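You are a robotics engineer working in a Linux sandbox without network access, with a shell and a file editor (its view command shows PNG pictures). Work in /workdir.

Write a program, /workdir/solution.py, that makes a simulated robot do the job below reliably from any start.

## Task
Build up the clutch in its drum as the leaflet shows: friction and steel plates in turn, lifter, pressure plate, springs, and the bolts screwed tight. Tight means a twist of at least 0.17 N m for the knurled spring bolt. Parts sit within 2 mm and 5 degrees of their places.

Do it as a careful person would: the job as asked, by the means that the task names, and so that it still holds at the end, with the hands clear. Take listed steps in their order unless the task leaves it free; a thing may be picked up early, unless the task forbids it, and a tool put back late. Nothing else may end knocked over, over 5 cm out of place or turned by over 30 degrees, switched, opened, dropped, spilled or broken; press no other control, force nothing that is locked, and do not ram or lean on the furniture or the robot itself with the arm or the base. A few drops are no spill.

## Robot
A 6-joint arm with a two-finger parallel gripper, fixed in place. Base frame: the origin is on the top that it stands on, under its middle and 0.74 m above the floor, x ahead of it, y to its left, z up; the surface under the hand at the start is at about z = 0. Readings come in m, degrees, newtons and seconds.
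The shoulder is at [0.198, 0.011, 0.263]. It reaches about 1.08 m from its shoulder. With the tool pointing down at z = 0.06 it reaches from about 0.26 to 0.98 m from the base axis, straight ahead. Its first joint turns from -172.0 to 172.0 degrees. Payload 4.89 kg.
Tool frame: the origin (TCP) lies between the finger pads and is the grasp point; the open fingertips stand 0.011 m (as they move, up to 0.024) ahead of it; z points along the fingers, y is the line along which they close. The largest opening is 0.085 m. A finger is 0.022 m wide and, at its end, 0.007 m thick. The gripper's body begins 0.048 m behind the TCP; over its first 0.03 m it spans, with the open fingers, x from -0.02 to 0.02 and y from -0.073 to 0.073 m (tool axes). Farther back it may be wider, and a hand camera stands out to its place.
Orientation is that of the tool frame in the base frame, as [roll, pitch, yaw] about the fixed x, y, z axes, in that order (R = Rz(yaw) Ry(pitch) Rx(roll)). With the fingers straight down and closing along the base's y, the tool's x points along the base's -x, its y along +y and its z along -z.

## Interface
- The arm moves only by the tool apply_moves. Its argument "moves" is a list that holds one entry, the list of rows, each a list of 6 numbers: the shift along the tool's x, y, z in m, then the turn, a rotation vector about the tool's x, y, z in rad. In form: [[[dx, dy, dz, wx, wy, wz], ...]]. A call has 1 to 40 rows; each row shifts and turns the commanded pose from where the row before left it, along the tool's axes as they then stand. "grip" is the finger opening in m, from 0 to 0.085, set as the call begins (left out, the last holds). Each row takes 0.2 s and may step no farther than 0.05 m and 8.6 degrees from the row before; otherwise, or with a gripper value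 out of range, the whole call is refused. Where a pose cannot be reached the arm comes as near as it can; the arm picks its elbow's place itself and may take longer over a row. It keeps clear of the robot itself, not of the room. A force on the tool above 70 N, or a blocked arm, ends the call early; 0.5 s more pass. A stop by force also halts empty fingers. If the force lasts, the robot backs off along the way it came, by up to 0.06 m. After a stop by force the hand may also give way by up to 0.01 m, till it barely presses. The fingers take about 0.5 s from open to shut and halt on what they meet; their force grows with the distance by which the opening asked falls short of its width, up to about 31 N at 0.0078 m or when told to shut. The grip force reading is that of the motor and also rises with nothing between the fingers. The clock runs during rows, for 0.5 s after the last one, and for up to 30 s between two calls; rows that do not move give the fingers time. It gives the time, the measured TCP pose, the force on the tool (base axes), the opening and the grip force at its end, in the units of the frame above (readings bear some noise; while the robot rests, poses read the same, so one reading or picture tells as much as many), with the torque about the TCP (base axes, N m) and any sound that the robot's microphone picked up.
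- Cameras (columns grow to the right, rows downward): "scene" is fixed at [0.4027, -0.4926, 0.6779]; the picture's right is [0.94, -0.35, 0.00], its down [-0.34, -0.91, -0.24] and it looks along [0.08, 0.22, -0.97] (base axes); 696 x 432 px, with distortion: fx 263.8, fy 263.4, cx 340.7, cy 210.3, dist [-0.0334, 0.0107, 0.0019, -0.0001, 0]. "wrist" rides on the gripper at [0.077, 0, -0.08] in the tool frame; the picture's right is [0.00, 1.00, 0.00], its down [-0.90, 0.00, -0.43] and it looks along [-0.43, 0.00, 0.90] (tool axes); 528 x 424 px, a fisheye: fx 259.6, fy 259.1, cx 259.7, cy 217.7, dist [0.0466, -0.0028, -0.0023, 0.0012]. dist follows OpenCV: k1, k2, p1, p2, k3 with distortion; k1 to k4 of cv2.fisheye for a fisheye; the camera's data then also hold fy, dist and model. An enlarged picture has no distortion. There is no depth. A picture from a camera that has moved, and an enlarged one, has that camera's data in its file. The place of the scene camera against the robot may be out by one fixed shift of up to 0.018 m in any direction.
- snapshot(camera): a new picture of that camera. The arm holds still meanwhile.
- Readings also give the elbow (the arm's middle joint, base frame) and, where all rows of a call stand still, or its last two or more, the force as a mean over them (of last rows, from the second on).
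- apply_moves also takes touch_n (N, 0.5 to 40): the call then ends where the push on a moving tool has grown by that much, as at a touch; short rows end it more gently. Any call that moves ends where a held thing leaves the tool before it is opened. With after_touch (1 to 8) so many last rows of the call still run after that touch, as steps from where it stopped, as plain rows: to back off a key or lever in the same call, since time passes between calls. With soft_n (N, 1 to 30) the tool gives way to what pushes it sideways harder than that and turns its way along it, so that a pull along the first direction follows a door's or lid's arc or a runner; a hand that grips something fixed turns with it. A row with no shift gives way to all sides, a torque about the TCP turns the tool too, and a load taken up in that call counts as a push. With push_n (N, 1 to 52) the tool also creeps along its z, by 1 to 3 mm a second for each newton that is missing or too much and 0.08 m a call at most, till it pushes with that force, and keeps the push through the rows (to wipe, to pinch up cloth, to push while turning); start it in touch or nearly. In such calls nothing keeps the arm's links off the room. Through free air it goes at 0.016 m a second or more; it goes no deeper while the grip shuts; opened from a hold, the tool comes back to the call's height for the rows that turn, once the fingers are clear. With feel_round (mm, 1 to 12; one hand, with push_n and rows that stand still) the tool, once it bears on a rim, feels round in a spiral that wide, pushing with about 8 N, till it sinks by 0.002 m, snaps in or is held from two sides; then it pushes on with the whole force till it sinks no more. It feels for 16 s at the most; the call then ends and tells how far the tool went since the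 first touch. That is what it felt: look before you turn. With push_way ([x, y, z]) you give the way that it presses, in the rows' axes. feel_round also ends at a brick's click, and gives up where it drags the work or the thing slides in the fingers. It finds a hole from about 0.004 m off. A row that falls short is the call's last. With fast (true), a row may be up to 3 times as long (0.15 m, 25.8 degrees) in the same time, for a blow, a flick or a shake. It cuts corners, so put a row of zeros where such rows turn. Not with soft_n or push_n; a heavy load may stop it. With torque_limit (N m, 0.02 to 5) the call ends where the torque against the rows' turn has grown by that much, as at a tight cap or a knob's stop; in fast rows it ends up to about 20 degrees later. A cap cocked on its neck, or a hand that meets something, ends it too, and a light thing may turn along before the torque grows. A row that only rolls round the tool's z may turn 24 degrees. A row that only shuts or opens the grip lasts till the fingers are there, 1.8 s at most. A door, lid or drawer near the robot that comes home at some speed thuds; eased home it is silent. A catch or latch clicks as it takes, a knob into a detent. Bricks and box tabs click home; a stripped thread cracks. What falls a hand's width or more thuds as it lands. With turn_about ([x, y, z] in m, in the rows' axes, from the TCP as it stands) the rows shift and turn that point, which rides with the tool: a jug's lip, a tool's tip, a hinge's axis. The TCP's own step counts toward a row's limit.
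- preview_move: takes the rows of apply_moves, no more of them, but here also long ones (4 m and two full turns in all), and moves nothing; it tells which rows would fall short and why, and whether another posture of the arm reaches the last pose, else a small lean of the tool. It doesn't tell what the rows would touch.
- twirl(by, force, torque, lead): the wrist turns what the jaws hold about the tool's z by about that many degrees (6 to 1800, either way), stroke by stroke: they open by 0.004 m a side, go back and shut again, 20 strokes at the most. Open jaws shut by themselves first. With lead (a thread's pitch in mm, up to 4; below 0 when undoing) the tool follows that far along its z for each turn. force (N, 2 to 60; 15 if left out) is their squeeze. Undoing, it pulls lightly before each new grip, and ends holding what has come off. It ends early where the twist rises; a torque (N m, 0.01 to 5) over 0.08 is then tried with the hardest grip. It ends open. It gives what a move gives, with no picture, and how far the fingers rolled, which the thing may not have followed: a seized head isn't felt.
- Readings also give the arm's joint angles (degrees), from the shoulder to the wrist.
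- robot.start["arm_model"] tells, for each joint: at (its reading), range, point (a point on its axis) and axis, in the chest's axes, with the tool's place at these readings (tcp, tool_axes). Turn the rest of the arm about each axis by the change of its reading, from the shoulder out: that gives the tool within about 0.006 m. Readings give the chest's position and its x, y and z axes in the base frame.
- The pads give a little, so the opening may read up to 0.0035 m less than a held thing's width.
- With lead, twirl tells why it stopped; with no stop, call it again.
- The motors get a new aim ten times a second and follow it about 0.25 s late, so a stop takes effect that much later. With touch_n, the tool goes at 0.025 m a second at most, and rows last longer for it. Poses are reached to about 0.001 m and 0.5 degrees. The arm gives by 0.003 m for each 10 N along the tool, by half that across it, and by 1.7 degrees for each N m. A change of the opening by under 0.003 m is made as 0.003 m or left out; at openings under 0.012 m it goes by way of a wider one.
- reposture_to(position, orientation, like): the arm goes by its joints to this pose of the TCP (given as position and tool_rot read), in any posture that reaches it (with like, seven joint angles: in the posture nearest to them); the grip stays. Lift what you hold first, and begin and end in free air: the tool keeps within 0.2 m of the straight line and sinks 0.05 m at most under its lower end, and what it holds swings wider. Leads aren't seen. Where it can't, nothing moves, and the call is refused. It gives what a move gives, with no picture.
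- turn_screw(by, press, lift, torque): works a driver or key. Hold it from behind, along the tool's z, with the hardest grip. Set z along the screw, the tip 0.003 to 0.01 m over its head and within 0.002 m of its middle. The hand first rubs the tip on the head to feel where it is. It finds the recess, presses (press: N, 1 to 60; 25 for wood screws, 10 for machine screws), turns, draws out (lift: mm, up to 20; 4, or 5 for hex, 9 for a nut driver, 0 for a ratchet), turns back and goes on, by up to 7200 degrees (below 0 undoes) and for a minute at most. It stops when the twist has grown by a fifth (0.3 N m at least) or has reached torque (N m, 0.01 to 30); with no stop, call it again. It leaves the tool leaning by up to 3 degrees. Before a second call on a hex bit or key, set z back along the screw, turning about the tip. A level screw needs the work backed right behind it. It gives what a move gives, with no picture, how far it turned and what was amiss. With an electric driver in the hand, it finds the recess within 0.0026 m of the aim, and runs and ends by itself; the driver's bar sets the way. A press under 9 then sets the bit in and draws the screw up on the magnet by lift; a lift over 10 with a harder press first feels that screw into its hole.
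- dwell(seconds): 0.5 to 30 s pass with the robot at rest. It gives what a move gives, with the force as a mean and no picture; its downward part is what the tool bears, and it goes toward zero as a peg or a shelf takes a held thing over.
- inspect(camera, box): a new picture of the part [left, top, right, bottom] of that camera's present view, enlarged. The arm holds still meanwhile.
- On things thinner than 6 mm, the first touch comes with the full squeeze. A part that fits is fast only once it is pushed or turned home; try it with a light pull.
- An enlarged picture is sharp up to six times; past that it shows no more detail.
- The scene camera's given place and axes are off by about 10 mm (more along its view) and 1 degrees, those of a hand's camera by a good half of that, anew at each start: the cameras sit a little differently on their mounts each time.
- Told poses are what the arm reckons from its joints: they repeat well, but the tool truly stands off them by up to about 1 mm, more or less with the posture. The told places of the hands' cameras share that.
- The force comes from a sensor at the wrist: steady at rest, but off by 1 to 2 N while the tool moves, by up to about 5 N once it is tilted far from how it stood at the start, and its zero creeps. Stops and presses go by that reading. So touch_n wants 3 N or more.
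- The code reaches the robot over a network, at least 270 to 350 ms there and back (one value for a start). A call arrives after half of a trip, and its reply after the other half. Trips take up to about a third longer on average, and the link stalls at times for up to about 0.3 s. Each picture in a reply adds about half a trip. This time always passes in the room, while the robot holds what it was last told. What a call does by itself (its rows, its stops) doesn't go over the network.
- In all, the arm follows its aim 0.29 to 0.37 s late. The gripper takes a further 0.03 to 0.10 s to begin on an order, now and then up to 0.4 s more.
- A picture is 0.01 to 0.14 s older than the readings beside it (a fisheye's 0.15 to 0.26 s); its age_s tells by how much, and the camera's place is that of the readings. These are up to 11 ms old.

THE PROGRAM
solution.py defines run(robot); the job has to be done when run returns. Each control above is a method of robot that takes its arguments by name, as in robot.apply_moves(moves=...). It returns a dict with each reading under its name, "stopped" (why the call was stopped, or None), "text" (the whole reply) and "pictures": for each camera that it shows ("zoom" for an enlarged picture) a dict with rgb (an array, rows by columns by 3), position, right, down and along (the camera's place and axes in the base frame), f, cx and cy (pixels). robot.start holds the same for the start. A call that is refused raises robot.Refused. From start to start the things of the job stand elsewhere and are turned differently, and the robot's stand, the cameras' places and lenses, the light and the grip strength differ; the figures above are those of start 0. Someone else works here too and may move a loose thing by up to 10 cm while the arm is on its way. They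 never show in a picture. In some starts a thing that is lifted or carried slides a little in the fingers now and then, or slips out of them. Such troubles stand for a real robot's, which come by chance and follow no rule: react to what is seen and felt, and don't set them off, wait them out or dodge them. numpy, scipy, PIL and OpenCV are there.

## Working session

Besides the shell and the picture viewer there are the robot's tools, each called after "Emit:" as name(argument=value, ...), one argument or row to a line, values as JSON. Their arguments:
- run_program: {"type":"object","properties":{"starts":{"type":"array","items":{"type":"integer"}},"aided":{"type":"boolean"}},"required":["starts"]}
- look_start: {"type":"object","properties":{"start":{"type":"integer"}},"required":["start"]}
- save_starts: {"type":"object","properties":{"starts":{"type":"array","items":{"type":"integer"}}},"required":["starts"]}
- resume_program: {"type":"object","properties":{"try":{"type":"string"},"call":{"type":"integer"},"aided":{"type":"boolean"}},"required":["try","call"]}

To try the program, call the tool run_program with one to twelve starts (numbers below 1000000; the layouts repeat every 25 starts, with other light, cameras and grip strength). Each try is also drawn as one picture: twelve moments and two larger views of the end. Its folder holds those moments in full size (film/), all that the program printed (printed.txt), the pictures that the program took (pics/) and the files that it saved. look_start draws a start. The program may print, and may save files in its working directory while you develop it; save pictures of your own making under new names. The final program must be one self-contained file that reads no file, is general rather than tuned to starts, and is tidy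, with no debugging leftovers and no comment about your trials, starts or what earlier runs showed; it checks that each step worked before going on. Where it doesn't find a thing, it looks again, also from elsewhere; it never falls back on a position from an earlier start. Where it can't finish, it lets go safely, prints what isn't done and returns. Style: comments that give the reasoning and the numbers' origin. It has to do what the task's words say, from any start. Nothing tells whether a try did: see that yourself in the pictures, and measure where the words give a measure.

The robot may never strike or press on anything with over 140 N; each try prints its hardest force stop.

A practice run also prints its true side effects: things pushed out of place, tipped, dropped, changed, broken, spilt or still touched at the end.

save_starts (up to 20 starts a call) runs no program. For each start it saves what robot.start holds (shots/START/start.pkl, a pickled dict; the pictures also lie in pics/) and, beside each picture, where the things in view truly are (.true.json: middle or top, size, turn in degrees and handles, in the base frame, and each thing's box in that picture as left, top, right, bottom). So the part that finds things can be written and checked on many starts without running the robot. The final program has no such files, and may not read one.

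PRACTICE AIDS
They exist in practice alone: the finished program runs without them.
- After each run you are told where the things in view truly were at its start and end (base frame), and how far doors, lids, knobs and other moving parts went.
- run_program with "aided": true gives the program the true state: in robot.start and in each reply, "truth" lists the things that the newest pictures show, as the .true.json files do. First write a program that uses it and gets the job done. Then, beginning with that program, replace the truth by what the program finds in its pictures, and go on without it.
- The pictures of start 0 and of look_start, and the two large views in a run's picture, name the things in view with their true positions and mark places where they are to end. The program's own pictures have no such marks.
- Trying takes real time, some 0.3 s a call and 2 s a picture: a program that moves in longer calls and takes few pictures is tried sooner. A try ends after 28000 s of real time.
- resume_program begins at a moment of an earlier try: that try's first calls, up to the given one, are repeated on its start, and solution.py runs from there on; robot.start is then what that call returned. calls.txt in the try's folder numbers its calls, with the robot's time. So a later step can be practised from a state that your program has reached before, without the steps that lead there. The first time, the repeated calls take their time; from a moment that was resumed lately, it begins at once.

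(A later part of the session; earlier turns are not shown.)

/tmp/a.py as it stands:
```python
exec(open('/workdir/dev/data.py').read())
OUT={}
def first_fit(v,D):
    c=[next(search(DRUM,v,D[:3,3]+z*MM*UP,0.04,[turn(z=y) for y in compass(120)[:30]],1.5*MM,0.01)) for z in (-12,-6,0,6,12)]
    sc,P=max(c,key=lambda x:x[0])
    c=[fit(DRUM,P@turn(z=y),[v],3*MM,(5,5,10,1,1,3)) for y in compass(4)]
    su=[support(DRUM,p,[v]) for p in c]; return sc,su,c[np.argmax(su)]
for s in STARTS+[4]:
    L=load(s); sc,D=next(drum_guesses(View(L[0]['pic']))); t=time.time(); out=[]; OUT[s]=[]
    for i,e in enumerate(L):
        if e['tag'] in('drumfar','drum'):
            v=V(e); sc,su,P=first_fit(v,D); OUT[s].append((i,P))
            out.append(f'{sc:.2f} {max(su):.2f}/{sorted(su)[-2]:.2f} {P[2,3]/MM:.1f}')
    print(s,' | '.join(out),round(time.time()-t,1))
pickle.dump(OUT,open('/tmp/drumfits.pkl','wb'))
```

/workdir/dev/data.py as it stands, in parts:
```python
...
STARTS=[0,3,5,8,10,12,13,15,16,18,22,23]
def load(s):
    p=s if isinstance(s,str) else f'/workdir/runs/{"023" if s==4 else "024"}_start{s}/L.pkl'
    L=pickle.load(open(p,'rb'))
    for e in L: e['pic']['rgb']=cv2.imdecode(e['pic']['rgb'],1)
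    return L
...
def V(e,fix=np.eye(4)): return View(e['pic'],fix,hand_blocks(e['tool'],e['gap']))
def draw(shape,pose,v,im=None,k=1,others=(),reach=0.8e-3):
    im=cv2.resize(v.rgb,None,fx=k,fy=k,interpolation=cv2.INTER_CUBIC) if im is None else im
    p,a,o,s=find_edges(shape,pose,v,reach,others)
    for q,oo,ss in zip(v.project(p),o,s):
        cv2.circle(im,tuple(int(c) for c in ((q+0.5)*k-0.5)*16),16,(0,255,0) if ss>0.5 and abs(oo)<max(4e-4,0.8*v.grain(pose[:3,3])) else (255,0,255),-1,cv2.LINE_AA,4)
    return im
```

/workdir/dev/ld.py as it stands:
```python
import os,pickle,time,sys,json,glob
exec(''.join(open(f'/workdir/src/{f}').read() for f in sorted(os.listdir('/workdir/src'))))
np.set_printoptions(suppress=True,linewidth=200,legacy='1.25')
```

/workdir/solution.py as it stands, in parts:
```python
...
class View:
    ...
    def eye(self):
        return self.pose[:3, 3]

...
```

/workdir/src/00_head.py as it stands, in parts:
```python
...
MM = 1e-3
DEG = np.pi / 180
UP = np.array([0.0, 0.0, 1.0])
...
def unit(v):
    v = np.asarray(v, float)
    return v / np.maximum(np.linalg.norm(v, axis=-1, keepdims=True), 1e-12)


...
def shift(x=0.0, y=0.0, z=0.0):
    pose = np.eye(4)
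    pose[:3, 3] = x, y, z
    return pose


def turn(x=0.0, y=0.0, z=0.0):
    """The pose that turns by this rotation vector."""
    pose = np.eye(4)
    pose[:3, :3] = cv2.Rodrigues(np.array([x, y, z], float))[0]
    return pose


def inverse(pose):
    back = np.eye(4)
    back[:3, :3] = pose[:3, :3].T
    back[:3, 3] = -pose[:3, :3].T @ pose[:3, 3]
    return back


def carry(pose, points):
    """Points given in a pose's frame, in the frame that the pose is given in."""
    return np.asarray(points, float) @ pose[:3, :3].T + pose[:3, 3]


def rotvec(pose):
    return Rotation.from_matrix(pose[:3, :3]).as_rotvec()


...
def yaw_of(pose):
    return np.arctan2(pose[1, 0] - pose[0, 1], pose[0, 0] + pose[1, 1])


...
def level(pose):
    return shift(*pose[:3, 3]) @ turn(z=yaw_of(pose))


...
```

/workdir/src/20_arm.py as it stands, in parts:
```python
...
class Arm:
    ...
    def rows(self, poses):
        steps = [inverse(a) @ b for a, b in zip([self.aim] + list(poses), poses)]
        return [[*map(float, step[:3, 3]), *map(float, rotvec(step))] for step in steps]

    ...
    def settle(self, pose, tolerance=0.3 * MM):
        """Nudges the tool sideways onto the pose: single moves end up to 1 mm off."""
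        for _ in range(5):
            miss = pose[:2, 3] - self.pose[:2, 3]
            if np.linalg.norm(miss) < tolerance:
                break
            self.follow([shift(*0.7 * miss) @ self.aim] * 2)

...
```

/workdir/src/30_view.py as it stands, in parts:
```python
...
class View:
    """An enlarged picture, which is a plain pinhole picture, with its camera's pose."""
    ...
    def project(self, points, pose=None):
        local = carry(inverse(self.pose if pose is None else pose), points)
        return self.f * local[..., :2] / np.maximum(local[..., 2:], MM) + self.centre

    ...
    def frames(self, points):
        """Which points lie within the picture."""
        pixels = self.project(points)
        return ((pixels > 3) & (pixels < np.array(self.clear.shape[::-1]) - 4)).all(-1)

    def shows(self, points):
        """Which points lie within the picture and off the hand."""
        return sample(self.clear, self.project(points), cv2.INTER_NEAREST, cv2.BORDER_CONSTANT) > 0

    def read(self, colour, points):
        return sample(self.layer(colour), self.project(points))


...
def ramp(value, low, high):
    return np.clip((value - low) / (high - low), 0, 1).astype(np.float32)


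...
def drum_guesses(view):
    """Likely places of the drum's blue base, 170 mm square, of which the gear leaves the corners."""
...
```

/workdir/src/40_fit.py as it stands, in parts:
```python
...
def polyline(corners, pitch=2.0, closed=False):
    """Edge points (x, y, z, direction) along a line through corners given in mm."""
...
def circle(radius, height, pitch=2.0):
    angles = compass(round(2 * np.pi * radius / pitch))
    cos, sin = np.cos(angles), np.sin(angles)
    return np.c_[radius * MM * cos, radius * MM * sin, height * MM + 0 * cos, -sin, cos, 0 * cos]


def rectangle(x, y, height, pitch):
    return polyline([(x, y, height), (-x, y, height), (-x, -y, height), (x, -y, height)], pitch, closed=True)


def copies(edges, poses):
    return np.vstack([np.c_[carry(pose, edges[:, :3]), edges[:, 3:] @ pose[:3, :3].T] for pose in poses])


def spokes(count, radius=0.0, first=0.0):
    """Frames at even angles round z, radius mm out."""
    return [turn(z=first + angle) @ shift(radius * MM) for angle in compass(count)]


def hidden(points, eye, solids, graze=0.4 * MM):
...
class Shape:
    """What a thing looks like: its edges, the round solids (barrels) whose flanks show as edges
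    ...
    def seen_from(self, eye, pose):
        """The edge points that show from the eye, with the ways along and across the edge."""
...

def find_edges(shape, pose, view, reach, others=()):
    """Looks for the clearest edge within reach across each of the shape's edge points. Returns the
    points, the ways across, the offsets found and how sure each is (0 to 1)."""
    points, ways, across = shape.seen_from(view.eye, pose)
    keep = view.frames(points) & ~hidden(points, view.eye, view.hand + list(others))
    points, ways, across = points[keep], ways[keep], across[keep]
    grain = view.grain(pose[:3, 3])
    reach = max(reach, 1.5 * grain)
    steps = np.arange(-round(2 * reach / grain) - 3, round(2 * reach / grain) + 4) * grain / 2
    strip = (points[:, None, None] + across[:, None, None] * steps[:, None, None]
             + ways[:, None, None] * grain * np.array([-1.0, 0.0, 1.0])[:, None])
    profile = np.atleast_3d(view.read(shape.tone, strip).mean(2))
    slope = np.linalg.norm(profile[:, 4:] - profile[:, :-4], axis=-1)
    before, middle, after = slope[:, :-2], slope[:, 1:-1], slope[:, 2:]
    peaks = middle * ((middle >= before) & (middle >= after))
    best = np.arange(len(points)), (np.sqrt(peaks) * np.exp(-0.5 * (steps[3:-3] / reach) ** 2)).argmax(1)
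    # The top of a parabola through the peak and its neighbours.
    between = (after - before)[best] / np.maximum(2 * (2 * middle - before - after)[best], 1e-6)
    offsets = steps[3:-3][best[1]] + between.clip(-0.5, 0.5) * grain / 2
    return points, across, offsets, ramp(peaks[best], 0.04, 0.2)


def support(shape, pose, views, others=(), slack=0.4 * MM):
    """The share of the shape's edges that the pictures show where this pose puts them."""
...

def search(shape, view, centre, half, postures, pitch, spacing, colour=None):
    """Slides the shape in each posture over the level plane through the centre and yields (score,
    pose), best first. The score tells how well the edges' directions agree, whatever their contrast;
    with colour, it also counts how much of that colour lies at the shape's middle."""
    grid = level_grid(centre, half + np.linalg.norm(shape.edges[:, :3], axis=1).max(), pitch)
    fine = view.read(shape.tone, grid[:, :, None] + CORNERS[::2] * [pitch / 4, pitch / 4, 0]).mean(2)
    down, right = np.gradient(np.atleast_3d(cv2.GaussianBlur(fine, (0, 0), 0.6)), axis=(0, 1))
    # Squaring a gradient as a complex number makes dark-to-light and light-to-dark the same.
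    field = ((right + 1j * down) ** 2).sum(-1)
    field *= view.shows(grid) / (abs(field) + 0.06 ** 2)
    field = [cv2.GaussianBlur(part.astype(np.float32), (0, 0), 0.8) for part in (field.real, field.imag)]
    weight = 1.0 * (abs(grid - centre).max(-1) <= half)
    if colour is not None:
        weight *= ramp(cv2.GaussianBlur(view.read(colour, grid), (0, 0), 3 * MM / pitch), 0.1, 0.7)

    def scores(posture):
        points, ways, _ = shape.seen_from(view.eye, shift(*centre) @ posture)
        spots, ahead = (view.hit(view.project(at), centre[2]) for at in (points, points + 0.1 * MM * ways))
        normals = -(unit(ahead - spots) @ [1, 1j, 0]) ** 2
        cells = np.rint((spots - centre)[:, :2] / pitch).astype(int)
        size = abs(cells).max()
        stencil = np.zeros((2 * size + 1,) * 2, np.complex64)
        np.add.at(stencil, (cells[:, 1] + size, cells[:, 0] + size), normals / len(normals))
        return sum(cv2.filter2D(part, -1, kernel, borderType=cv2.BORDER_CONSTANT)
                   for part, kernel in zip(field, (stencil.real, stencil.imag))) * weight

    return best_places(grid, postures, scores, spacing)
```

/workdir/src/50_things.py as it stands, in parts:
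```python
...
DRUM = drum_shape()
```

View /tmp/a.png

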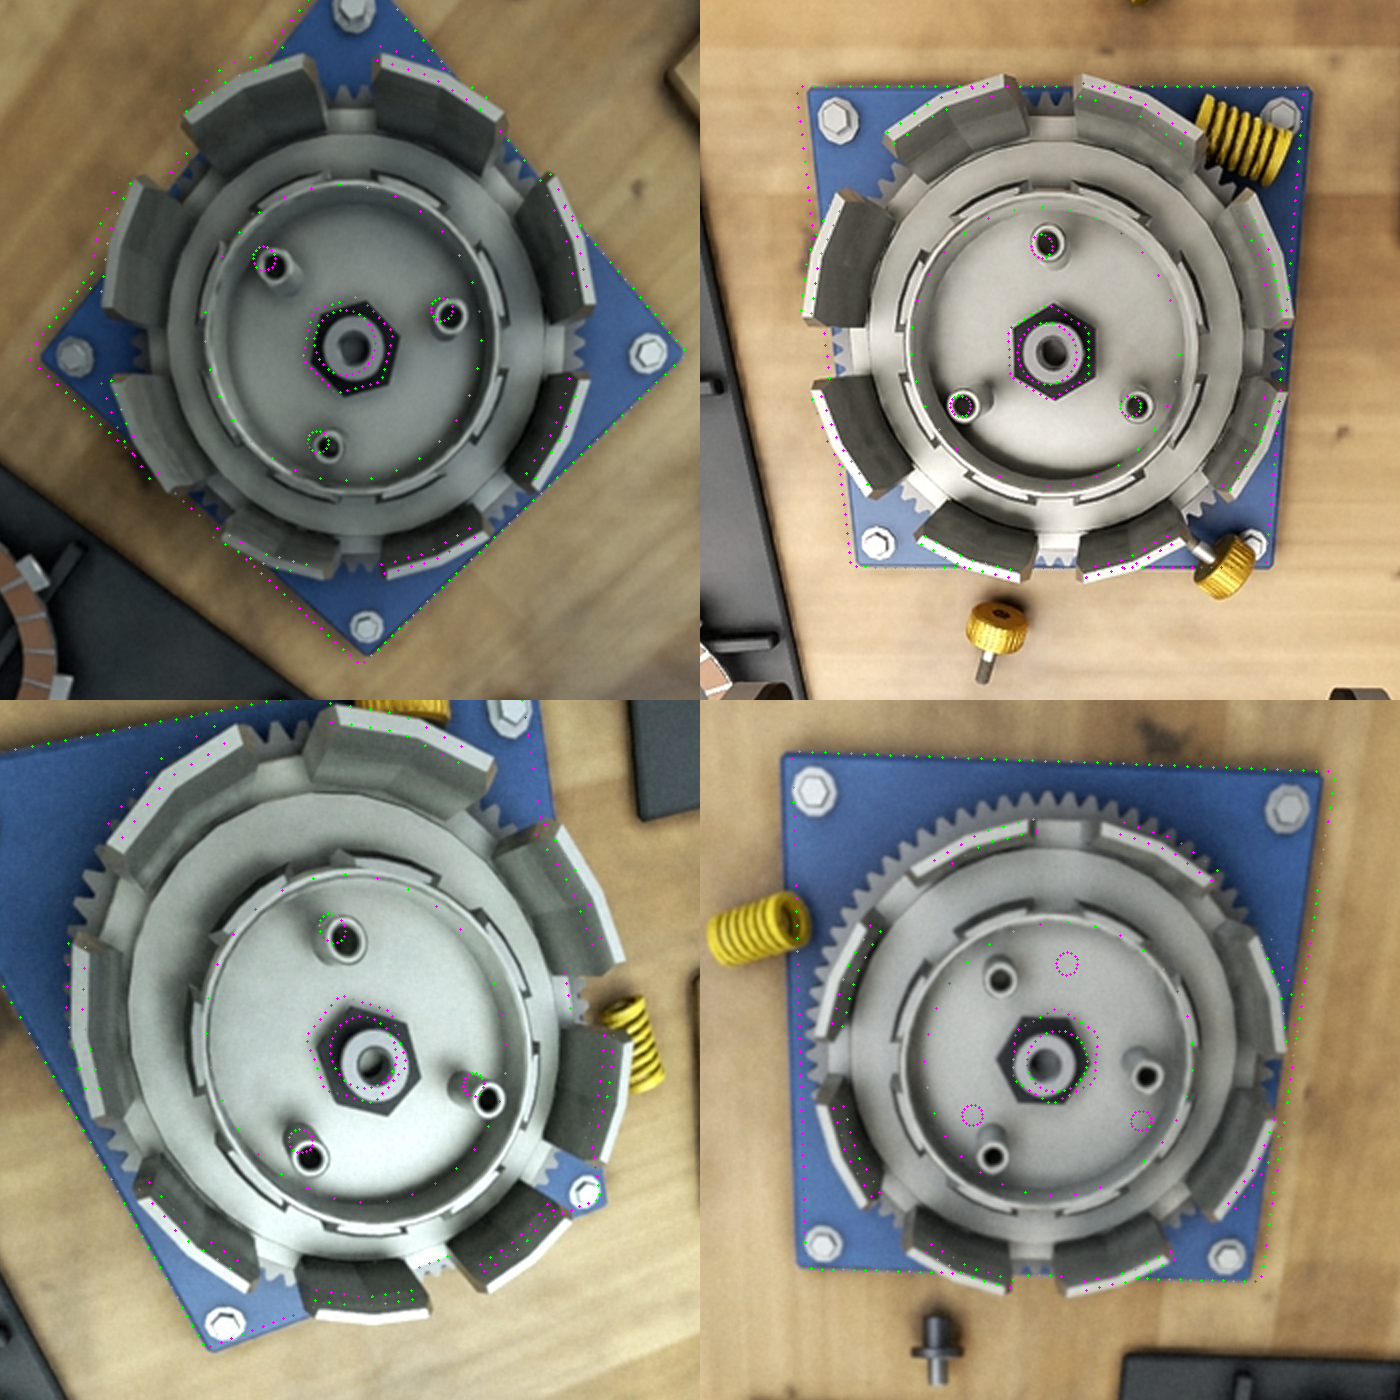

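```bash
cd /workdir && cat > /tmp/b.py <<'E'
exec(open('/workdir/dev/data.py').read())
OUT=pickle.load(open('/tmp/drumfits.pkl','rb')); ims=[]
for s,k in ((12,4),(8,4),(15,5),(18,0)):
    L=load(s); i,P=OUT[s][k]; v=V(L[i]); sc,D=next(drum_guesses(View(L[0]['pic'])))
    for z in (-12,-6,0,6,12):
        sc,Q=next(search(DRUM,v,D[:3,3]+z*MM*UP,0.04,[turn(z=yaw_of(P))],1.5*MM,0.01))
        R=fit(DRUM,Q,[v],3*MM,(5,5,10,1,1,3)); R2=fit(DRUM,Q,[v],1.5*MM,(5,5,10,1,1,3))
        print(s,z,round(sc,2),(Q[:3,3]/MM).round(1),round(support(DRUM,Q,[v]),2),(R[:3,3]/MM).round(1),round(support(DRUM,R,[v]),2),round(support(DRUM,R2,[v]),2))
E
python3 /tmp/b.py
```

```text
12 -12 0.59 [ 607.5 -168.5  -12. ] 0.28 [ 606.8 -170.2   -8.5] 0.42 0.43
12 -6 0.68 [ 606. -170.   -6.] 0.44 [ 605.4 -170.4   -5.6] 0.48 0.48
12 0 0.71 [ 606. -170.    0.] 0.24 [ 605.3 -170.5   -5.7] 0.47 0.39
12 6 0.62 [ 604.5 -170.     6. ] 0.25 [ 603.  -170.7    1.2] 0.48 0.39
12 12 0.52 [ 604.5 -168.5   12. ] 0.32 [ 604.  -169.1   10.3] 0.39 0.39
8 -12 0.49 [311.5 361.  -12. ] 0.33 [310.6 360.  -12. ] 0.42 0.43
8 -6 0.59 [311.5 359.5  -6. ] 0.38 [311.  357.9  -5.4] 0.45 0.42
8 0 0.66 [311.5 359.5   0. ] 0.25 [312.8 357.7  -0.8] 0.43 0.42
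8 6 0.64 [311.5 359.5   6. ] 0.27 [311.8 356.9   3. ] 0.43 0.4
8 12 0.55 [313. 358.  12.] 0.35 [313.  356.3   6. ] 0.48 0.42
15 -12 0.39 [ 573.5 -121.   -12. ] 0.24 [ 572.5 -119.2   -9.3] 0.44 0.42
15 -6 0.48 [ 572. -121.   -6.] 0.36 [ 572.5 -120.6   -5. ] 0.48 0.48
15 0 0.5 [ 572. -121.    0.] 0.32 [ 572.4 -121.9   -0.3] 0.45 0.47
15 6 0.45 [ 572. -121.    6.] 0.38 [ 572.5 -124.4    8.1] 0.78 0.44
15 12 0.37 [ 575. -121.   12.] 0.31 [ 574.6 -123.    11.1] 0.49 0.51
18 -12 0.6 [320.5 453.  -12. ] 0.26 [320.5 454.   -9.2] 0.37 0.37
18 -6 0.63 [317.5 453.   -6. ] 0.26 [315.1 453.7  -2.2] 0.62 0.46
18 0 0.65 [317.5 454.5   0. ] 0.29 [315.2 453.7  -2.3] 0.62 0.43
18 6 0.62 [317.5 456.    6. ] 0.23 [316.4 456.    3.6] 0.38 0.41
18 12 0.56 [317.5 457.5  12. ] 0.3 [316.5 457.    6.7] 0.41 0.31
```

```bash
cd /workdir && python3 - <<'E'
p='/workdir/src/40_fit.py'; s=open(p).read()
i=s.index('def find_edges'); j=s.index('def search')
s=s[:i]+'''def find_edges(shape, pose, views, reach, others=()):
    """Looks across each of the shape's edge points for the three clearest edges within reach.
    Returns the points, the ways across, the pixel sizes, the offsets found and how clear each is."""
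    found = []
    for view in views:
        points, ways, across = shape.seen_from(view.eye, pose)
        keep = view.frames(points) & ~hidden(points, view.eye, view.hand + list(others))
        points, ways, across = points[keep], ways[keep], across[keep]
        grain = view.grain(pose[:3, 3])
        count = max(round(2 * reach / grain), 4) + 3
        steps = np.arange(-count, count + 1) * grain / 2
        strip = (points[:, None, None] + across[:, None, None] * steps[:, None, None]
                 + ways[:, None, None] * grain * np.array([-1.0, 0.0, 1.0])[:, None])
        profile = np.atleast_3d(view.read(shape.tone, strip).mean(2))
        slope = np.linalg.norm(profile[:, 4:] - profile[:, :-4], axis=-1)
        before, middle, after = slope[:, :-2], slope[:, 1:-1], slope[:, 2:]
        peaks = middle * ((middle > before) & (middle >= after))
        # Each peak's place is the top of a parabola through it and its neighbours.
        between = (after - before) / np.maximum(2 * (2 * middle - before - after), 1e-6)
        offsets = steps[3:-3] + between.clip(-0.5, 0.5) * grain / 2
        clear = ramp(peaks, 0.04, 0.2) * np.sqrt(peaks / (peaks.max(1, keepdims=True) + 1e-6))
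        best = np.argsort(-peaks, axis=1)[:, :3]
        found.append((points, across, np.full(len(points), grain),
                      np.take_along_axis(offsets, best, 1), np.take_along_axis(clear, best, 1)))
    return [np.concatenate(column) for column in zip(*found)]


def support(shape, pose, views, others=(), slack=0.4 * MM):
    """The share of the shape's edges that the pictures show where this pose puts them."""
    _, _, grain, offsets, clear = find_edges(shape, pose, views, 2.5 * slack, others)
    near = ramp(abs(offsets) / np.maximum(slack, 0.8 * grain[:, None]), 1.5, 0.5)
    return (clear * near).max(1).sum() / max(len(grain), 20)


def fit(shape, pose, views, reach=3 * MM, give=(10, 10, 10, 20, 20, 20), others=()):
    """Refines a pose till the shape's edges lie on those in the pictures. give is how far (mm,
    degrees; base axes) the pose may be off; it holds back whatever the pictures do not settle.
    A single descent easily locks onto a neighbouring edge, so many are run side by side."""
    guess, chance = pose, np.random.default_rng(0)
    stiffness = np.diag(1 / (np.array(give) * np.repeat([MM, DEG], 3)) ** 2)
    for near, descents in ((reach, 48), (reach / 2, 12), (0.5 * MM, 1)):
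        points, across, grain, offsets, clear = find_edges(shape, pose, views, 1.3 * near, others)
        if len(points) < 10:
            break
        slopes = np.c_[across, np.cross(points - pose[:3, 3], across)]
        drift = np.r_[pose[:3, 3] - guess[:3, 3], rotvec(pose @ inverse(guess))]
        spread = np.linalg.cholesky(np.linalg.inv(slopes.T @ slopes * 16 / (len(points) * near ** 2) + stiffness))
        steps = np.vstack([np.zeros(6), chance.normal(size=(descents - 1, 6)) @ spread.T])
        for width in np.geomspace(near, 0.5 * MM, 7):
            width = np.maximum(width, grain)
            likely = clear / (1 + ((offsets - (steps @ slopes.T)[..., None]) / width[:, None]) ** 2) ** 2
            chosen = offsets[np.arange(len(points)), likely.argmax(-1)]
            pull = slopes.T * (likely.max(-1) / width ** 2)[:, None]
            steps = np.linalg.solve(pull @ slopes + stiffness,
                                    pull @ chosen[..., None] - (stiffness @ drift)[:, None])[..., 0]
        step = steps[(likely.max(-1).sum(-1) - (steps + drift) ** 2 @ stiffness.diagonal()).argmax()]
        pose = shift(*pose[:3, 3] + step[:3]) @ turn(*step[3:]) @ shift(*-pose[:3, 3]) @ pose
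    return pose


'''+s[j:]
s=s.replace("field *= view.shows(grid) / (abs(field) + 0.06 ** 2)","field *= view.shows(grid) / (ndimage.maximum_filter(abs(field), 3) + 0.06 ** 2)")
open(p,'w').write(s)
p='/workdir/dev/data.py'; s=open(p).read()
s=s.replace("""    p,a,o,s=find_edges(shape,pose,v,reach,others)
""","""    p,a,g,o,s=find_edges(shape,pose,[v],reach,others); j=np.arange(len(p)),(s/(1+(o/5e-4)**2)).argmax(1); o,s=o[j],s[j]
""")
open(p,'w').write(s)
E
python3 /tmp/b.py; python3 /tmp/a.py
```

```text
12 -12 0.3 [ 604.5 -168.5  -12. ] 0.4 [ 602.8 -169.7  -11.8] 0.46 0.46
12 -6 0.37 [ 606. -170.   -6.] 0.45 [ 604.7 -171.1   -5.3] 0.47 0.49
12 0 0.38 [ 606. -170.    0.] 0.24 [ 602.9 -171.     0.4] 0.48 0.49
12 6 0.33 [ 604.5 -170.     6. ] 0.26 [ 602.7 -172.1   -2.2] 0.79 0.43
12 12 0.27 [ 604.5 -168.5   12. ] 0.32 [ 602.3 -168.2    8.2] 0.42 0.4
8 -12 0.25 [311.5 359.5 -12. ] 0.35 [312.  356.8  -6. ] 0.58 0.44
8 -6 0.3 [313.  359.5  -6. ] 0.34 [312.4 356.8  -6.1] 0.57 0.44
8 0 0.35 [311.5 359.5   0. ] 0.26 [313.6 355.4   2.9] 0.82 0.41
8 6 0.36 [311.5 358.    6. ] 0.33 [313.7 355.4   2.9] 0.82 0.79
8 12 0.31 [311.5 358.   12. ] 0.42 [312.2 355.4   2.7] 0.79 0.47
15 -12 0.19 [ 578. -121.  -12.] 0.3 [ 578.5 -121.8  -19. ] 0.37 0.35
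15 -6 0.24 [ 569. -121.   -6.] 0.26 [ 572.3 -120.6   -4.3] 0.43 0.36
15 0 0.28 [ 572. -121.    0.] 0.32 [ 572.5 -123.3    4.3] 0.59 0.48
15 6 0.27 [ 573.5 -121.     6. ] 0.28 [ 573.3 -123.5    8.4] 0.8 0.55
15 12 0.21 [ 575. -121.   12.] 0.32 [ 573.3 -123.6    8.4] 0.8 0.51
18 -12 0.33 [319. 453. -12.] 0.23 [315.1 453.7  -2.4] 0.61 0.43
18 -6 0.38 [317.5 453.   -6. ] 0.27 [315.1 453.7  -2.2] 0.62 0.49
18 0 0.39 [316.  454.5   0. ] 0.3 [315.1 453.7  -2.2] 0.62 0.62
18 6 0.38 [317.5 456.    6. ] 0.24 [315.5 453.6  -0.8] 0.58 0.4
18 12 0.32 [317.5 457.5  12. ] 0.3 [316.4 456.8   5.5] 0.4 0.41
0 0.41 0.84/0.74 0.0 | 0.40 0.77/0.67 1.1 | 0.45 0.79/0.72 0.7 | 0.45 0.83/0.73 0.3 | 0.41 0.82/0.71 0.3 | 0.37 0.77/0.66 0.5 | 0.38 0.78/0.68 -0.7 | 0.38 0.76/0.66 0.9 11.4
3 0.46 0.73/0.66 -4.6 | 0.47 0.76/0.64 -5.1 | 0.48 0.77/0.70 -5.4 | 0.48 0.79/0.71 -5.2 | 0.45 0.78/0.68 -3.9 | 0.42 0.76/0.70 -2.5 | 0.39 0.76/0.68 -3.9 | 0.41 0.80/0.72 -4.1 11.2
5 0.44 0.82/0.71 -6.6 | 0.43 0.85/0.74 -7.1 | 0.49 0.86/0.75 -7.4 | 0.46 0.85/0.76 -7.3 | 0.42 0.79/0.68 -8.4 | 0.38 0.81/0.72 -7.3 | 0.42 0.77/0.66 -11.6 | 0.42 0.80/0.70 -3.5 10.7
8 0.43 0.83/0.72 1.3 | 0.48 0.84/0.73 1.1 | 0.45 0.79/0.69 2.2 | 0.40 0.83/0.73 1.4 | 0.36 0.84/0.73 2.8 | 0.36 0.77/0.67 0.2 | 0.33 0.49/0.44 -2.3 | 0.36 0.74/0.67 2.8 10.8
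10 0.47 0.82/0.72 -6.7 | 0.43 0.84/0.74 -6.6 | 0.43 0.83/0.73 -6.8 | 0.47 0.83/0.74 -7.4 | 0.40 0.83/0.72 -6.5 | 0.37 0.52/0.42 -7.1 | 0.37 0.49/0.46 -7.8 | 0.41 0.77/0.68 -6.7 11.1
12 0.38 0.75/0.66 -2.6 | 0.39 0.76/0.44 -3.6 | 0.40 0.73/0.62 -1.2 | 0.45 0.80/0.71 -3.2 | 0.37 0.49/0.47 -5.6 | 0.37 0.50/0.50 -3.5 | 0.38 0.82/0.73 -3.6 | 0.38 0.43/0.43 -7.5 11.8
13 0.50 0.82/0.71 -6.3 | 0.48 0.81/0.70 -6.6 | 0.50 0.79/0.70 -6.7 | 0.48 0.80/0.71 -6.3 | 0.50 0.82/0.72 -5.2 | 0.44 0.77/0.69 -6.6 | 0.46 0.80/0.70 -5.2 | 0.44 0.75/0.66 -1.2 12.6
15 0.38 0.77/0.68 10.4 | 0.40 0.76/0.71 9.7 | 0.39 0.80/0.69 9.5 | 0.38 0.51/0.48 12.6 | 0.29 0.36/0.34 11.6 | 0.29 0.59/0.54 4.3 | 0.28 0.44/0.43 5.2 | 0.30 0.34/0.34 3.0 12.0
16 0.39 0.84/0.75 -6.5 | 0.39 0.80/0.72 -5.8 | 0.39 0.80/0.70 -5.9 | 0.40 0.84/0.73 -6.5 | 0.34 0.80/0.70 -4.6 | 0.32 0.79/0.70 -3.2 | 0.29 0.78/0.65 -2.5 | 0.32 0.41/0.38 -9.8 11.4
18 0.44 0.69/0.62 -0.8 | 0.44 0.68/0.62 -1.6 | 0.47 0.71/0.67 -1.4 | 0.47 0.77/0.69 -2.1 | 0.39 0.46/0.44 -3.0 | 0.38 0.40/0.38 0.8 | 0.37 0.42/0.39 -0.5 | 0.37 0.51/0.49 -3.3 11.4
22 0.43 0.76/0.69 -14.7 | 0.43 0.77/0.69 -15.6 | 0.47 0.82/0.73 -16.0 | 0.42 0.81/0.73 -15.5 | 0.42 0.81/0.71 -14.8 | 0.41 0.79/0.71 -12.6 | 0.36 0.80/0.74 -13.6 | 0.36 0.78/0.71 -13.1 12.4
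23 0.32 0.77/0.71 3.6 | 0.37 0.73/0.68 2.2 | 0.35 0.73/0.66 2.3 | 0.38 0.76/0.69 2.6 | 0.29 0.77/0.67 5.1 | 0.30 0.72/0.66 3.7 | 0.26 0.70/0.65 5.5 | 0.28 0.72/0.65 6.5 12.7
4 0.43 0.83/0.73 -3.4 | 0.38 0.80/0.70 -2.9 | 0.38 0.83/0.72 -2.7 | 0.42 0.85/0.74 -3.5 | 0.38 0.79/0.68 -2.6 | 0.39 0.83/0.74 -3.7 | 0.36 0.85/0.63 -2.7 | 0.40 0.52/0.51 -2.5 12.4
```

```bash
cd /workdir && cat >> src/50_things.py <<'E'


def sight_drum(view, guess):
    """The drum's pose from one picture alone, with its support. The drum is tall, so its look
    changes with the place: the search is repeated from where it led."""
    pose = guess
    for half in (0.04, 0.012, 0.006):
        postures = [turn(z=yaw_of(pose) + angle * DEG) for angle in range(-9, 10, 3)]
        pose = max((next(search(DRUM, view, pose[:3, 3] + lift * half * UP, half, postures, 1.5 * MM, half), (0, pose))
                    for lift in (-0.3, 0, 0.3)), key=lambda place: place[0])[1]
    # Base and basket look the same after a quarter turn; the posts do not.
    poses = [fit(DRUM, pose @ quarter, [view], 4 * MM, (5, 5, 10, 1, 1, 3)) for quarter in spokes(4)]
    return max(((support(DRUM, pose, [view]), pose) for pose in poses), key=lambda place: place[0])


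def calibrate(sightings):
    """From pairs of a view and the drum's pose in it: the one drum pose, and the camera's offset
    from its told place on the mount, that explain them all."""
    marks = DRUM.edges[::12, :3]
    first = level(sightings[0][1])

    def unpack(x):
        return shift(*x[:3] * MM) @ first @ turn(z=x[3] * DEG), shift(*x[4:7] * MM) @ turn(*x[7:] * DEG)

    def misses(x):
        drum, fix = unpack(x)
        seen = [(view.project(carry(drum, marks), view.told @ fix) - view.project(carry(pose, marks))).ravel()
                for view, pose in sightings]
        # The drum stands on the bench; the mount is stated to be off by some 6 mm and 0.6 degrees.
        return np.concatenate(seen + [[drum[2, 3] / (0.3 * MM)], x[4:7] / 6, x[7:] / 0.6])

    return unpack(least_squares(misses, np.zeros(10), loss="soft_l1", f_scale=2.0).x)
E
cat > /tmp/a.py <<'E'
exec(open('/workdir/dev/data.py').read())
CAL={}
for s in STARTS+[4]:
    L=load(s); sc,D=next(drum_guesses(View(L[0]['pic']))); t=time.time(); S=[]; su=[]
    for e in L:
        if e['tag']=='drumfar': v=V(e); a,P=sight_drum(v,D); S.append((v,P)); su.append(a)
    D,fix=calibrate(S); f0=fix; D0=D
    for e in L:
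        if e['tag']=='drum': v=V(e,fix); P=fit(DRUM,D,[v],4*MM,(5,5,5,1,1,1)); S.append((v,P)); su.append(support(DRUM,P,[v]))
    D,fix=calibrate(S); CAL[s]=(D,fix)
    print(s,np.round(su,2),(f0[:3,3]/MM).round(1),(fix[:3,3]/MM).round(1),(rotvec(fix)/DEG).round(2),(D[:3,3]/MM).round(1),round(yaw_of(D)/DEG,2),round(time.time()-t,1))
    print('    ',*[((fit(DRUM,D,[V(e,fix)],2*MM,(3,3,3,.2,.2,.3))-D)[:3,3]/MM).round(1) for e in L if e['tag'] in('drum','drumfar')])
pickle.dump(CAL,open('dev/cal.pkl','wb'))
E
python3 /tmp/a.py
```

```text
0 [0.84 0.77 0.83 0.81 0.76 0.77 0.78 0.76] [ 3.  -1.8 -1. ] [ 3.9 -2.2 -0.1] [ 0.42 -0.72  0.27] [ 499.8 -259.4   -0.3] -90.32 3.0
     [ 0.   0.1 -1. ] [-0.2  0.2 -0.2] [-0.2  0.3 -0.4] [ 0.1  0.1 -0.8] [ 0.2 -0.2 -0.4] [-0.2  0.   0.1] [-0.3 -0.1  0.3] [ 0.3  0.1 -0.2]
3 [0.76 0.71 0.77 0.79 0.78 0.76 0.76 0.8 ] [-1.  -1.8 -5.9] [-0.8 -0.3 -4.5] [-0.06  0.   -0.45] [309.8 449.6   0.2] -0.04 3.0
     [-0.1 -0.1 -0.9] [-0.1  0.1 -0.9] [-0.1  0.2 -1.5] [-0.4 -0.2 -1.4] [ 0.5  0.  -0.3] [0.5 0.1 0.3] [-0.1  0.1 -0.2] [ 0.3 -0.2  0. ]
5 [0.8  0.85 0.86 0.85 0.8  0.81 0.77 0.79] [  3.4  -6.  -11.2] [  2.6  -4.4 -10.1] [ 0.47  0.96 -0.15] [260.3 500.1   0.2] 0.08 3.0
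     [-0.1 -0.2 -0.5] [-0.  -0.2 -1.1] [-0.2  0.2 -1.1] [-0.1  0.1 -0.9] [-0.1 -0.3 -0.9] [0.7 0.4 0.3] [-0.1 -0.2  0. ] [ 0.3  0.1 -0. ]
8 [0.83 0.84 0.79 0.83 0.82 0.79 0.78 0.79] [6.2 0.  2.3] [5.9 1.  3.5] [-0.24 -0.3  -0.36] [309.6 350.9  -0.1] -0.01 3.0
     [-0.2 -0.1 -0.8] [ 0.   0.1 -1. ] [-0.2  0.1 -0.1] [-0.3  0.  -0.7] [ 0.4  0.4 -0.2] [-0.3 -0.4 -0.3] [-0.1  0.2 -0.4] [ 0.4 -0.5  0.5]
10 [0.82 0.84 0.83 0.83 0.78 0.8  0.78 0.77] [-3.2 -2.1 -8.7] [-3.1 -1.9 -7.5] [0.13 0.01 0.74] [ 311.5 -450.6    0.1] -0.26 3.0
     [ 0.4  0.1 -1.1] [ 0.4  0.3 -1. ] [-0.1 -0.  -0.9] [-0.3  0.2 -1.5] [ 0.1 -0.7 -0.7] [0.2 0.2 0.3] [-0.3 -0.4  0.2] [0.2 0.1 0.1]
12 [0.74 0.76 0.77 0.8  0.79 0.8  0.82 0.82] [-3.7 -4.9 -5.3] [-2.6 -6.2 -5.1] [-0.42 -0.38  0.35] [ 608.1 -169.5    0.2] 45.23 3.1
     [ 0.   0.1 -0.1] [-0.1 -0.3 -0.2] [-0.1  0.2 -1.1] [-0.1  0.1 -0.6] [ 0.4  0.3 -0.2] [ 0.1 -0.3  0. ] [-0.1  0.1  0.2] [-0.1  0.3 -0.1]
13 [0.82 0.82 0.79 0.8  0.82 0.77 0.8  0.75] [ 2.6  6.1 -3.7] [ 3.2  5.  -3.5] [-0.46  0.28 -0.57] [309.8  50.6   0.4] 0.39 2.9
     [ 0.1  0.  -0.8] [-0.1  0.2 -0.9] [-0.2  0.3 -1.2] [-0.  -0.1 -0.7] [-0.3 -0.3  0. ] [ 0.2 -0.   0.1] [-0.2 -0.4  0.2] [-0.  -0.   0.5]
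15 [0.77 0.75 0.8  0.8  0.83 0.78 0.8  0.82] [ 4.5 -0.9 10.6] [ 5.3 -0.3 11.1] [-0.09 -0.02  0.35] [ 572.6 -134.2    0.5] 44.94 3.2
     [-0.1 -0.2 -0.1] [ 0.3 -0.  -0.6] [ 0.1 -0.1 -1.1] [-0.2  0.1 -0.6] [-0.   0.7 -0.2] [ 0.3 -0.4  0.3] [ 0.1 -0.   0.1] [0.1 0.  0.1]
16 [0.84 0.81 0.79 0.84 0.8  0.79 0.79 0.8 ] [-2.1  2.3 -5.3] [-3.   3.6 -4.6] [-0.09 -0.27 -0.53] [ 599.5 -261.3    0.4] -90.31 3.0
     [ 0.   0.1 -1. ] [-0.3  0.  -0.5] [ 0.2 -0.3 -0.4] [-0.2  0.2 -1.1] [ 0.2 -0.2 -0. ] [ 0.5  0.  -0.1] [-0.3 -0.5  0.1] [ 0.3  0.2 -0.1]
18 [0.73 0.68 0.71 0.77 0.76 0.76 0.71 0.77] [-5.7  1.1 -1.2] [-5.6  2.   0.6] [-0.07  0.11  0.02] [310.8 451.    0.1] 0.06 3.1
     [-0.3 -0.1 -1.6] [ 0.3  0.1 -1.3] [-0.2  0.3 -1.2] [-0.2 -0.  -1.8] [ 0.6 -0.3 -0.2] [ 0.3 -0.  -0.3] [-0.4 -0.   0.3] [ 0.5 -0.2  0.4]
22 [0.77 0.77 0.82 0.81 0.81 0.79 0.8  0.77] [ -1.3   0.6 -16.3] [ -0.6   1.4 -15. ] [-0.18  0.04 -0.2 ] [ 310.3 -449.8   -0.1] 0.32 3.1
     [ 0.3 -0.  -0.3] [ 0.3 -0.1 -1.1] [-0.  -0.1 -1.7] [-0.2 -0.  -1.1] [ 0.2  0.3 -0.7] [ 0.2 -0.1 -0.1] [-0.2  0.6 -0.1] [ 0.6 -0.5  0.1]
23 [0.77 0.73 0.73 0.76 0.77 0.72 0.71 0.75] [-0.6 -1.5  2.6] [-0.5 -2.5  3.7] [-0.39  0.62  0.37] [ 550.6 -310.4    0.3] -89.95 3.1
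     [-0.  -0.  -1.1] [-0.2 -0.2 -1. ] [-0.2  0.  -1.4] [-0.2  0.  -1.8] [ 0.3 -0.2 -0.1] [ 0.5  0.  -0. ] [-0.6 -0.4  0.6] [ 0.2  0.2 -0. ]
4 [0.84 0.81 0.83 0.85 0.79 0.83 0.85 0.84] [ 4.6 -2.5 -4.4] [ 4.5 -1.6 -3.5] [-0.09 -0.26  0.48] [ 573.6 -133.2    0.2] 44.84 3.4
     [-0.1  0.2 -0.9] [ 0.1  0.3 -0.5] [-0.1 -0.1 -0.1] [ 0.1  0.  -1. ] [ 0.1 -0.4 -0.6] [-0.2 -0.  -0.3] [0.  0.  0.5] [-0.1  0.1  0.3]
```

```bash
cd /workdir && cat > /tmp/a.py <<'E'
exec(open('/workdir/dev/data.py').read())
CAL=pickle.load(open('dev/cal.pkl','rb'))
T=BASKET_TOP
fo=copies(polyline([(68.1, 10.3, T), (63.9, 26.5, T), (55.4, 40.9, T)], 4),spokes(8)); fi=copies(polyline([(65.2, 9.5, T), (61.1, 25.3, T), (52.8, 39.4, T)], 4),spokes(8))
nut = [corner[:3, 3] / MM + 41.6 * UP for corner in spokes(6, 15.1)]
G=dict(base=rectangle(85,85,10,4),fo=fo,fi=fi,nut=polyline(nut,2.5,closed=True),shaft=circle(9.3,SHAFT_TOP),bore=circle(5,SHAFT_TOP),hubi=circle(42,57.5,6),hubo=circle(44,57.5,6),hole=copies(circle(3.1,POST_TOP,1.2),POSTS),posto=copies(circle(5,POST_TOP,1.2),POSTS))
def lin(rgb): return rgb/110
def sq(rgb): return np.sqrt(rgb+10)/5.5
DATA={s:[e for e in load(s) if e['tag'] in('drum','drumfar')] for s in STARTS}
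for tone in (log_colour,sq,lin):
    A=[];b=[];w=[];gi=[]; ng=2*len(G)+1; H=np.zeros((ng,ng)); rows=[]
    for s in STARTS:
        D,fix=CAL[s]; R=[]
        for k,e in enumerate(DATA[s]):
            v=V(e,fix)
            for g,(n,E) in enumerate(G.items()):
                p,a,gr,o,c=find_edges(Shape(DRUM.solids if n[:3]!='hub' else DRUM.solids[13:],[E],tone=tone),D,[v],1.3*MM)
                if not len(p): continue
                loc=carry(inverse(D),p); idx=np.linalg.norm(loc[:,None]-E[None,:,:3],axis=-1).argmin(1); out=np.cross(E[idx,3:],UP)@D[:3,:3].T
                J=np.zeros((len(p),ng+10+24)); J[:,2*g]=(a*out).sum(1); J[:,2*g+1]=a[:,2]
                if n in('hole','posto'): J[:,ng-1]=(a*unit((p-D[:3,3])*[1,1,0])).sum(1)
                J[:,ng:ng+3]=a; J[:,ng+3]=np.cross(p-D[:3,3],a)[:,2]/MM*DEG
                J[:,ng+4:ng+7]=-a@v.pose[:3,:3]; J[:,ng+7:ng+10]=-np.cross(p-v.eye,a)@v.pose[:3,:3]/MM*DEG
                J[:,ng+10+3*k:ng+13+3*k]=a
                R.append(np.c_[J,o[:,0]/MM,c[:,0]/(gr/MM)**2,np.full(len(p),g)])
        rows.append((np.vstack(R),D[2,3]/MM))
    xs=[np.zeros(ng+34) for _ in rows]
    for it in range(8):
        H=np.eye(ng)*1.0; gq=np.zeros(ng); keep=[]
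        for (R,z),x in zip(rows,xs):
            J,y,w=R[:,:-3],R[:,-3],R[:,-2]; w=w/(1+((y-J@x)/0.3)**2)**2
            M=(J.T*w)@J; r=(J.T*w)@y; pr=np.zeros(ng+34); pr[ng+10:]=1/0.2**2; pr[ng+2]=1/.5**2; pr[ng+4:ng+7]=1/36; M+=np.diag(pr); r[ng+2]-=z/.25
            Ci=np.linalg.inv(M[ng:,ng:]); B=M[:ng,ng:]; H+=M[:ng,:ng]-B@Ci@B.T; gq+=r[:ng]-B@Ci@r[ng:]; keep.append((Ci,B,r))
        m=np.linalg.solve(H,gq); xs=[np.r_[m,Ci@(r[ng:]-B.T@m)] for Ci,B,r in keep]
    res=np.concatenate([R[:,-3]-R[:,:-3]@x for (R,z),x in zip(rows,xs)]); gg=np.concatenate([R[:,-1] for R,z in rows])
    print(tone.__name__,{n:(*m[2*g:2*g+2].round(2),np.median(abs(res[gg==g])).round(2)) for g,n in enumerate(G)},m[-1].round(2))
    X=np.array(xs); print(' drum z',(X[:,ng+2]+[z for R,z in rows]).round(1),'view rms',X[:,ng+10:].reshape(-1,3).std(0).round(2),'fixd',X[:,ng+4:ng+10].mean(0).round(2),X[:,ng+4:ng+10].std(0).round(2))
E
python3 /tmp/a.py
```

```text
log_colour {'base': (-0.04, -2.43, 0.09), 'fo': (0.14, 0.24, 0.11), 'fi': (-0.07, 0.01, 0.09), 'nut': (0.02, 1.82, 0.23), 'shaft': (0.12, 0.31, 0.11), 'bore': (-0.05, 0.43, 0.26), 'hubi': (0.64, -0.84, 0.19), 'hubo': (0.18, -0.4, 1.33), 'hole': (-0.27, 0.3, 0.15), 'posto': (-0.2, 0.43, 0.21)} 0.05
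 drum z [-0.3 -0.1  0.  -0.2 -0.  -0.   0.1  0.2  0.4 -0.2 -0.2  0.3] view rms [0.1  0.11 0.06] fixd [-0.06  0.05  0.21  0.02  0.01  0.01] [0.28 0.24 0.13 0.05 0.06 0.21]
sq {'base': (-0.02, -2.44, 0.09), 'fo': (0.12, 0.21, 0.1), 'fi': (-0.05, 0.02, 0.09), 'nut': (0.07, 1.79, 0.22), 'shaft': (0.06, 0.38, 0.1), 'bore': (0.01, 0.62, 0.2), 'hubi': (0.66, -0.68, 0.18), 'hubo': (0.18, -0.44, 1.33), 'hole': (-0.18, 0.38, 0.13), 'posto': (-0.21, 0.44, 0.2)} 0.05
 drum z [-0.3 -0.   0.  -0.2 -0.  -0.   0.1  0.2  0.4 -0.2 -0.2  0.3] view rms [0.1  0.11 0.07] fixd [-0.06  0.07  0.2   0.02  0.01  0.02] [0.28 0.25 0.14 0.05 0.06 0.21]
lin {'base': (0.01, -2.42, 0.09), 'fo': (0.1, 0.2, 0.09), 'fi': (-0.01, 0.05, 0.08), 'nut': (0.14, 1.7, 0.23), 'shaft': (-0.02, 0.49, 0.08), 'bore': (0.08, 0.74, 0.14), 'hubi': (0.67, -0.54, 0.16), 'hubo': (0.17, -0.49, 1.31), 'hole': (-0.07, 0.49, 0.11), 'posto': (-0.23, 0.44, 0.19)} 0.04
 drum z [-0.3 -0.   0.  -0.2 -0.  -0.   0.1  0.2  0.4 -0.1 -0.2  0.3] view rms [0.1  0.11 0.07] fixd [-0.06  0.11  0.18  0.03  0.    0.02] [0.29 0.25 0.14 0.05 0.06 0.21]
```

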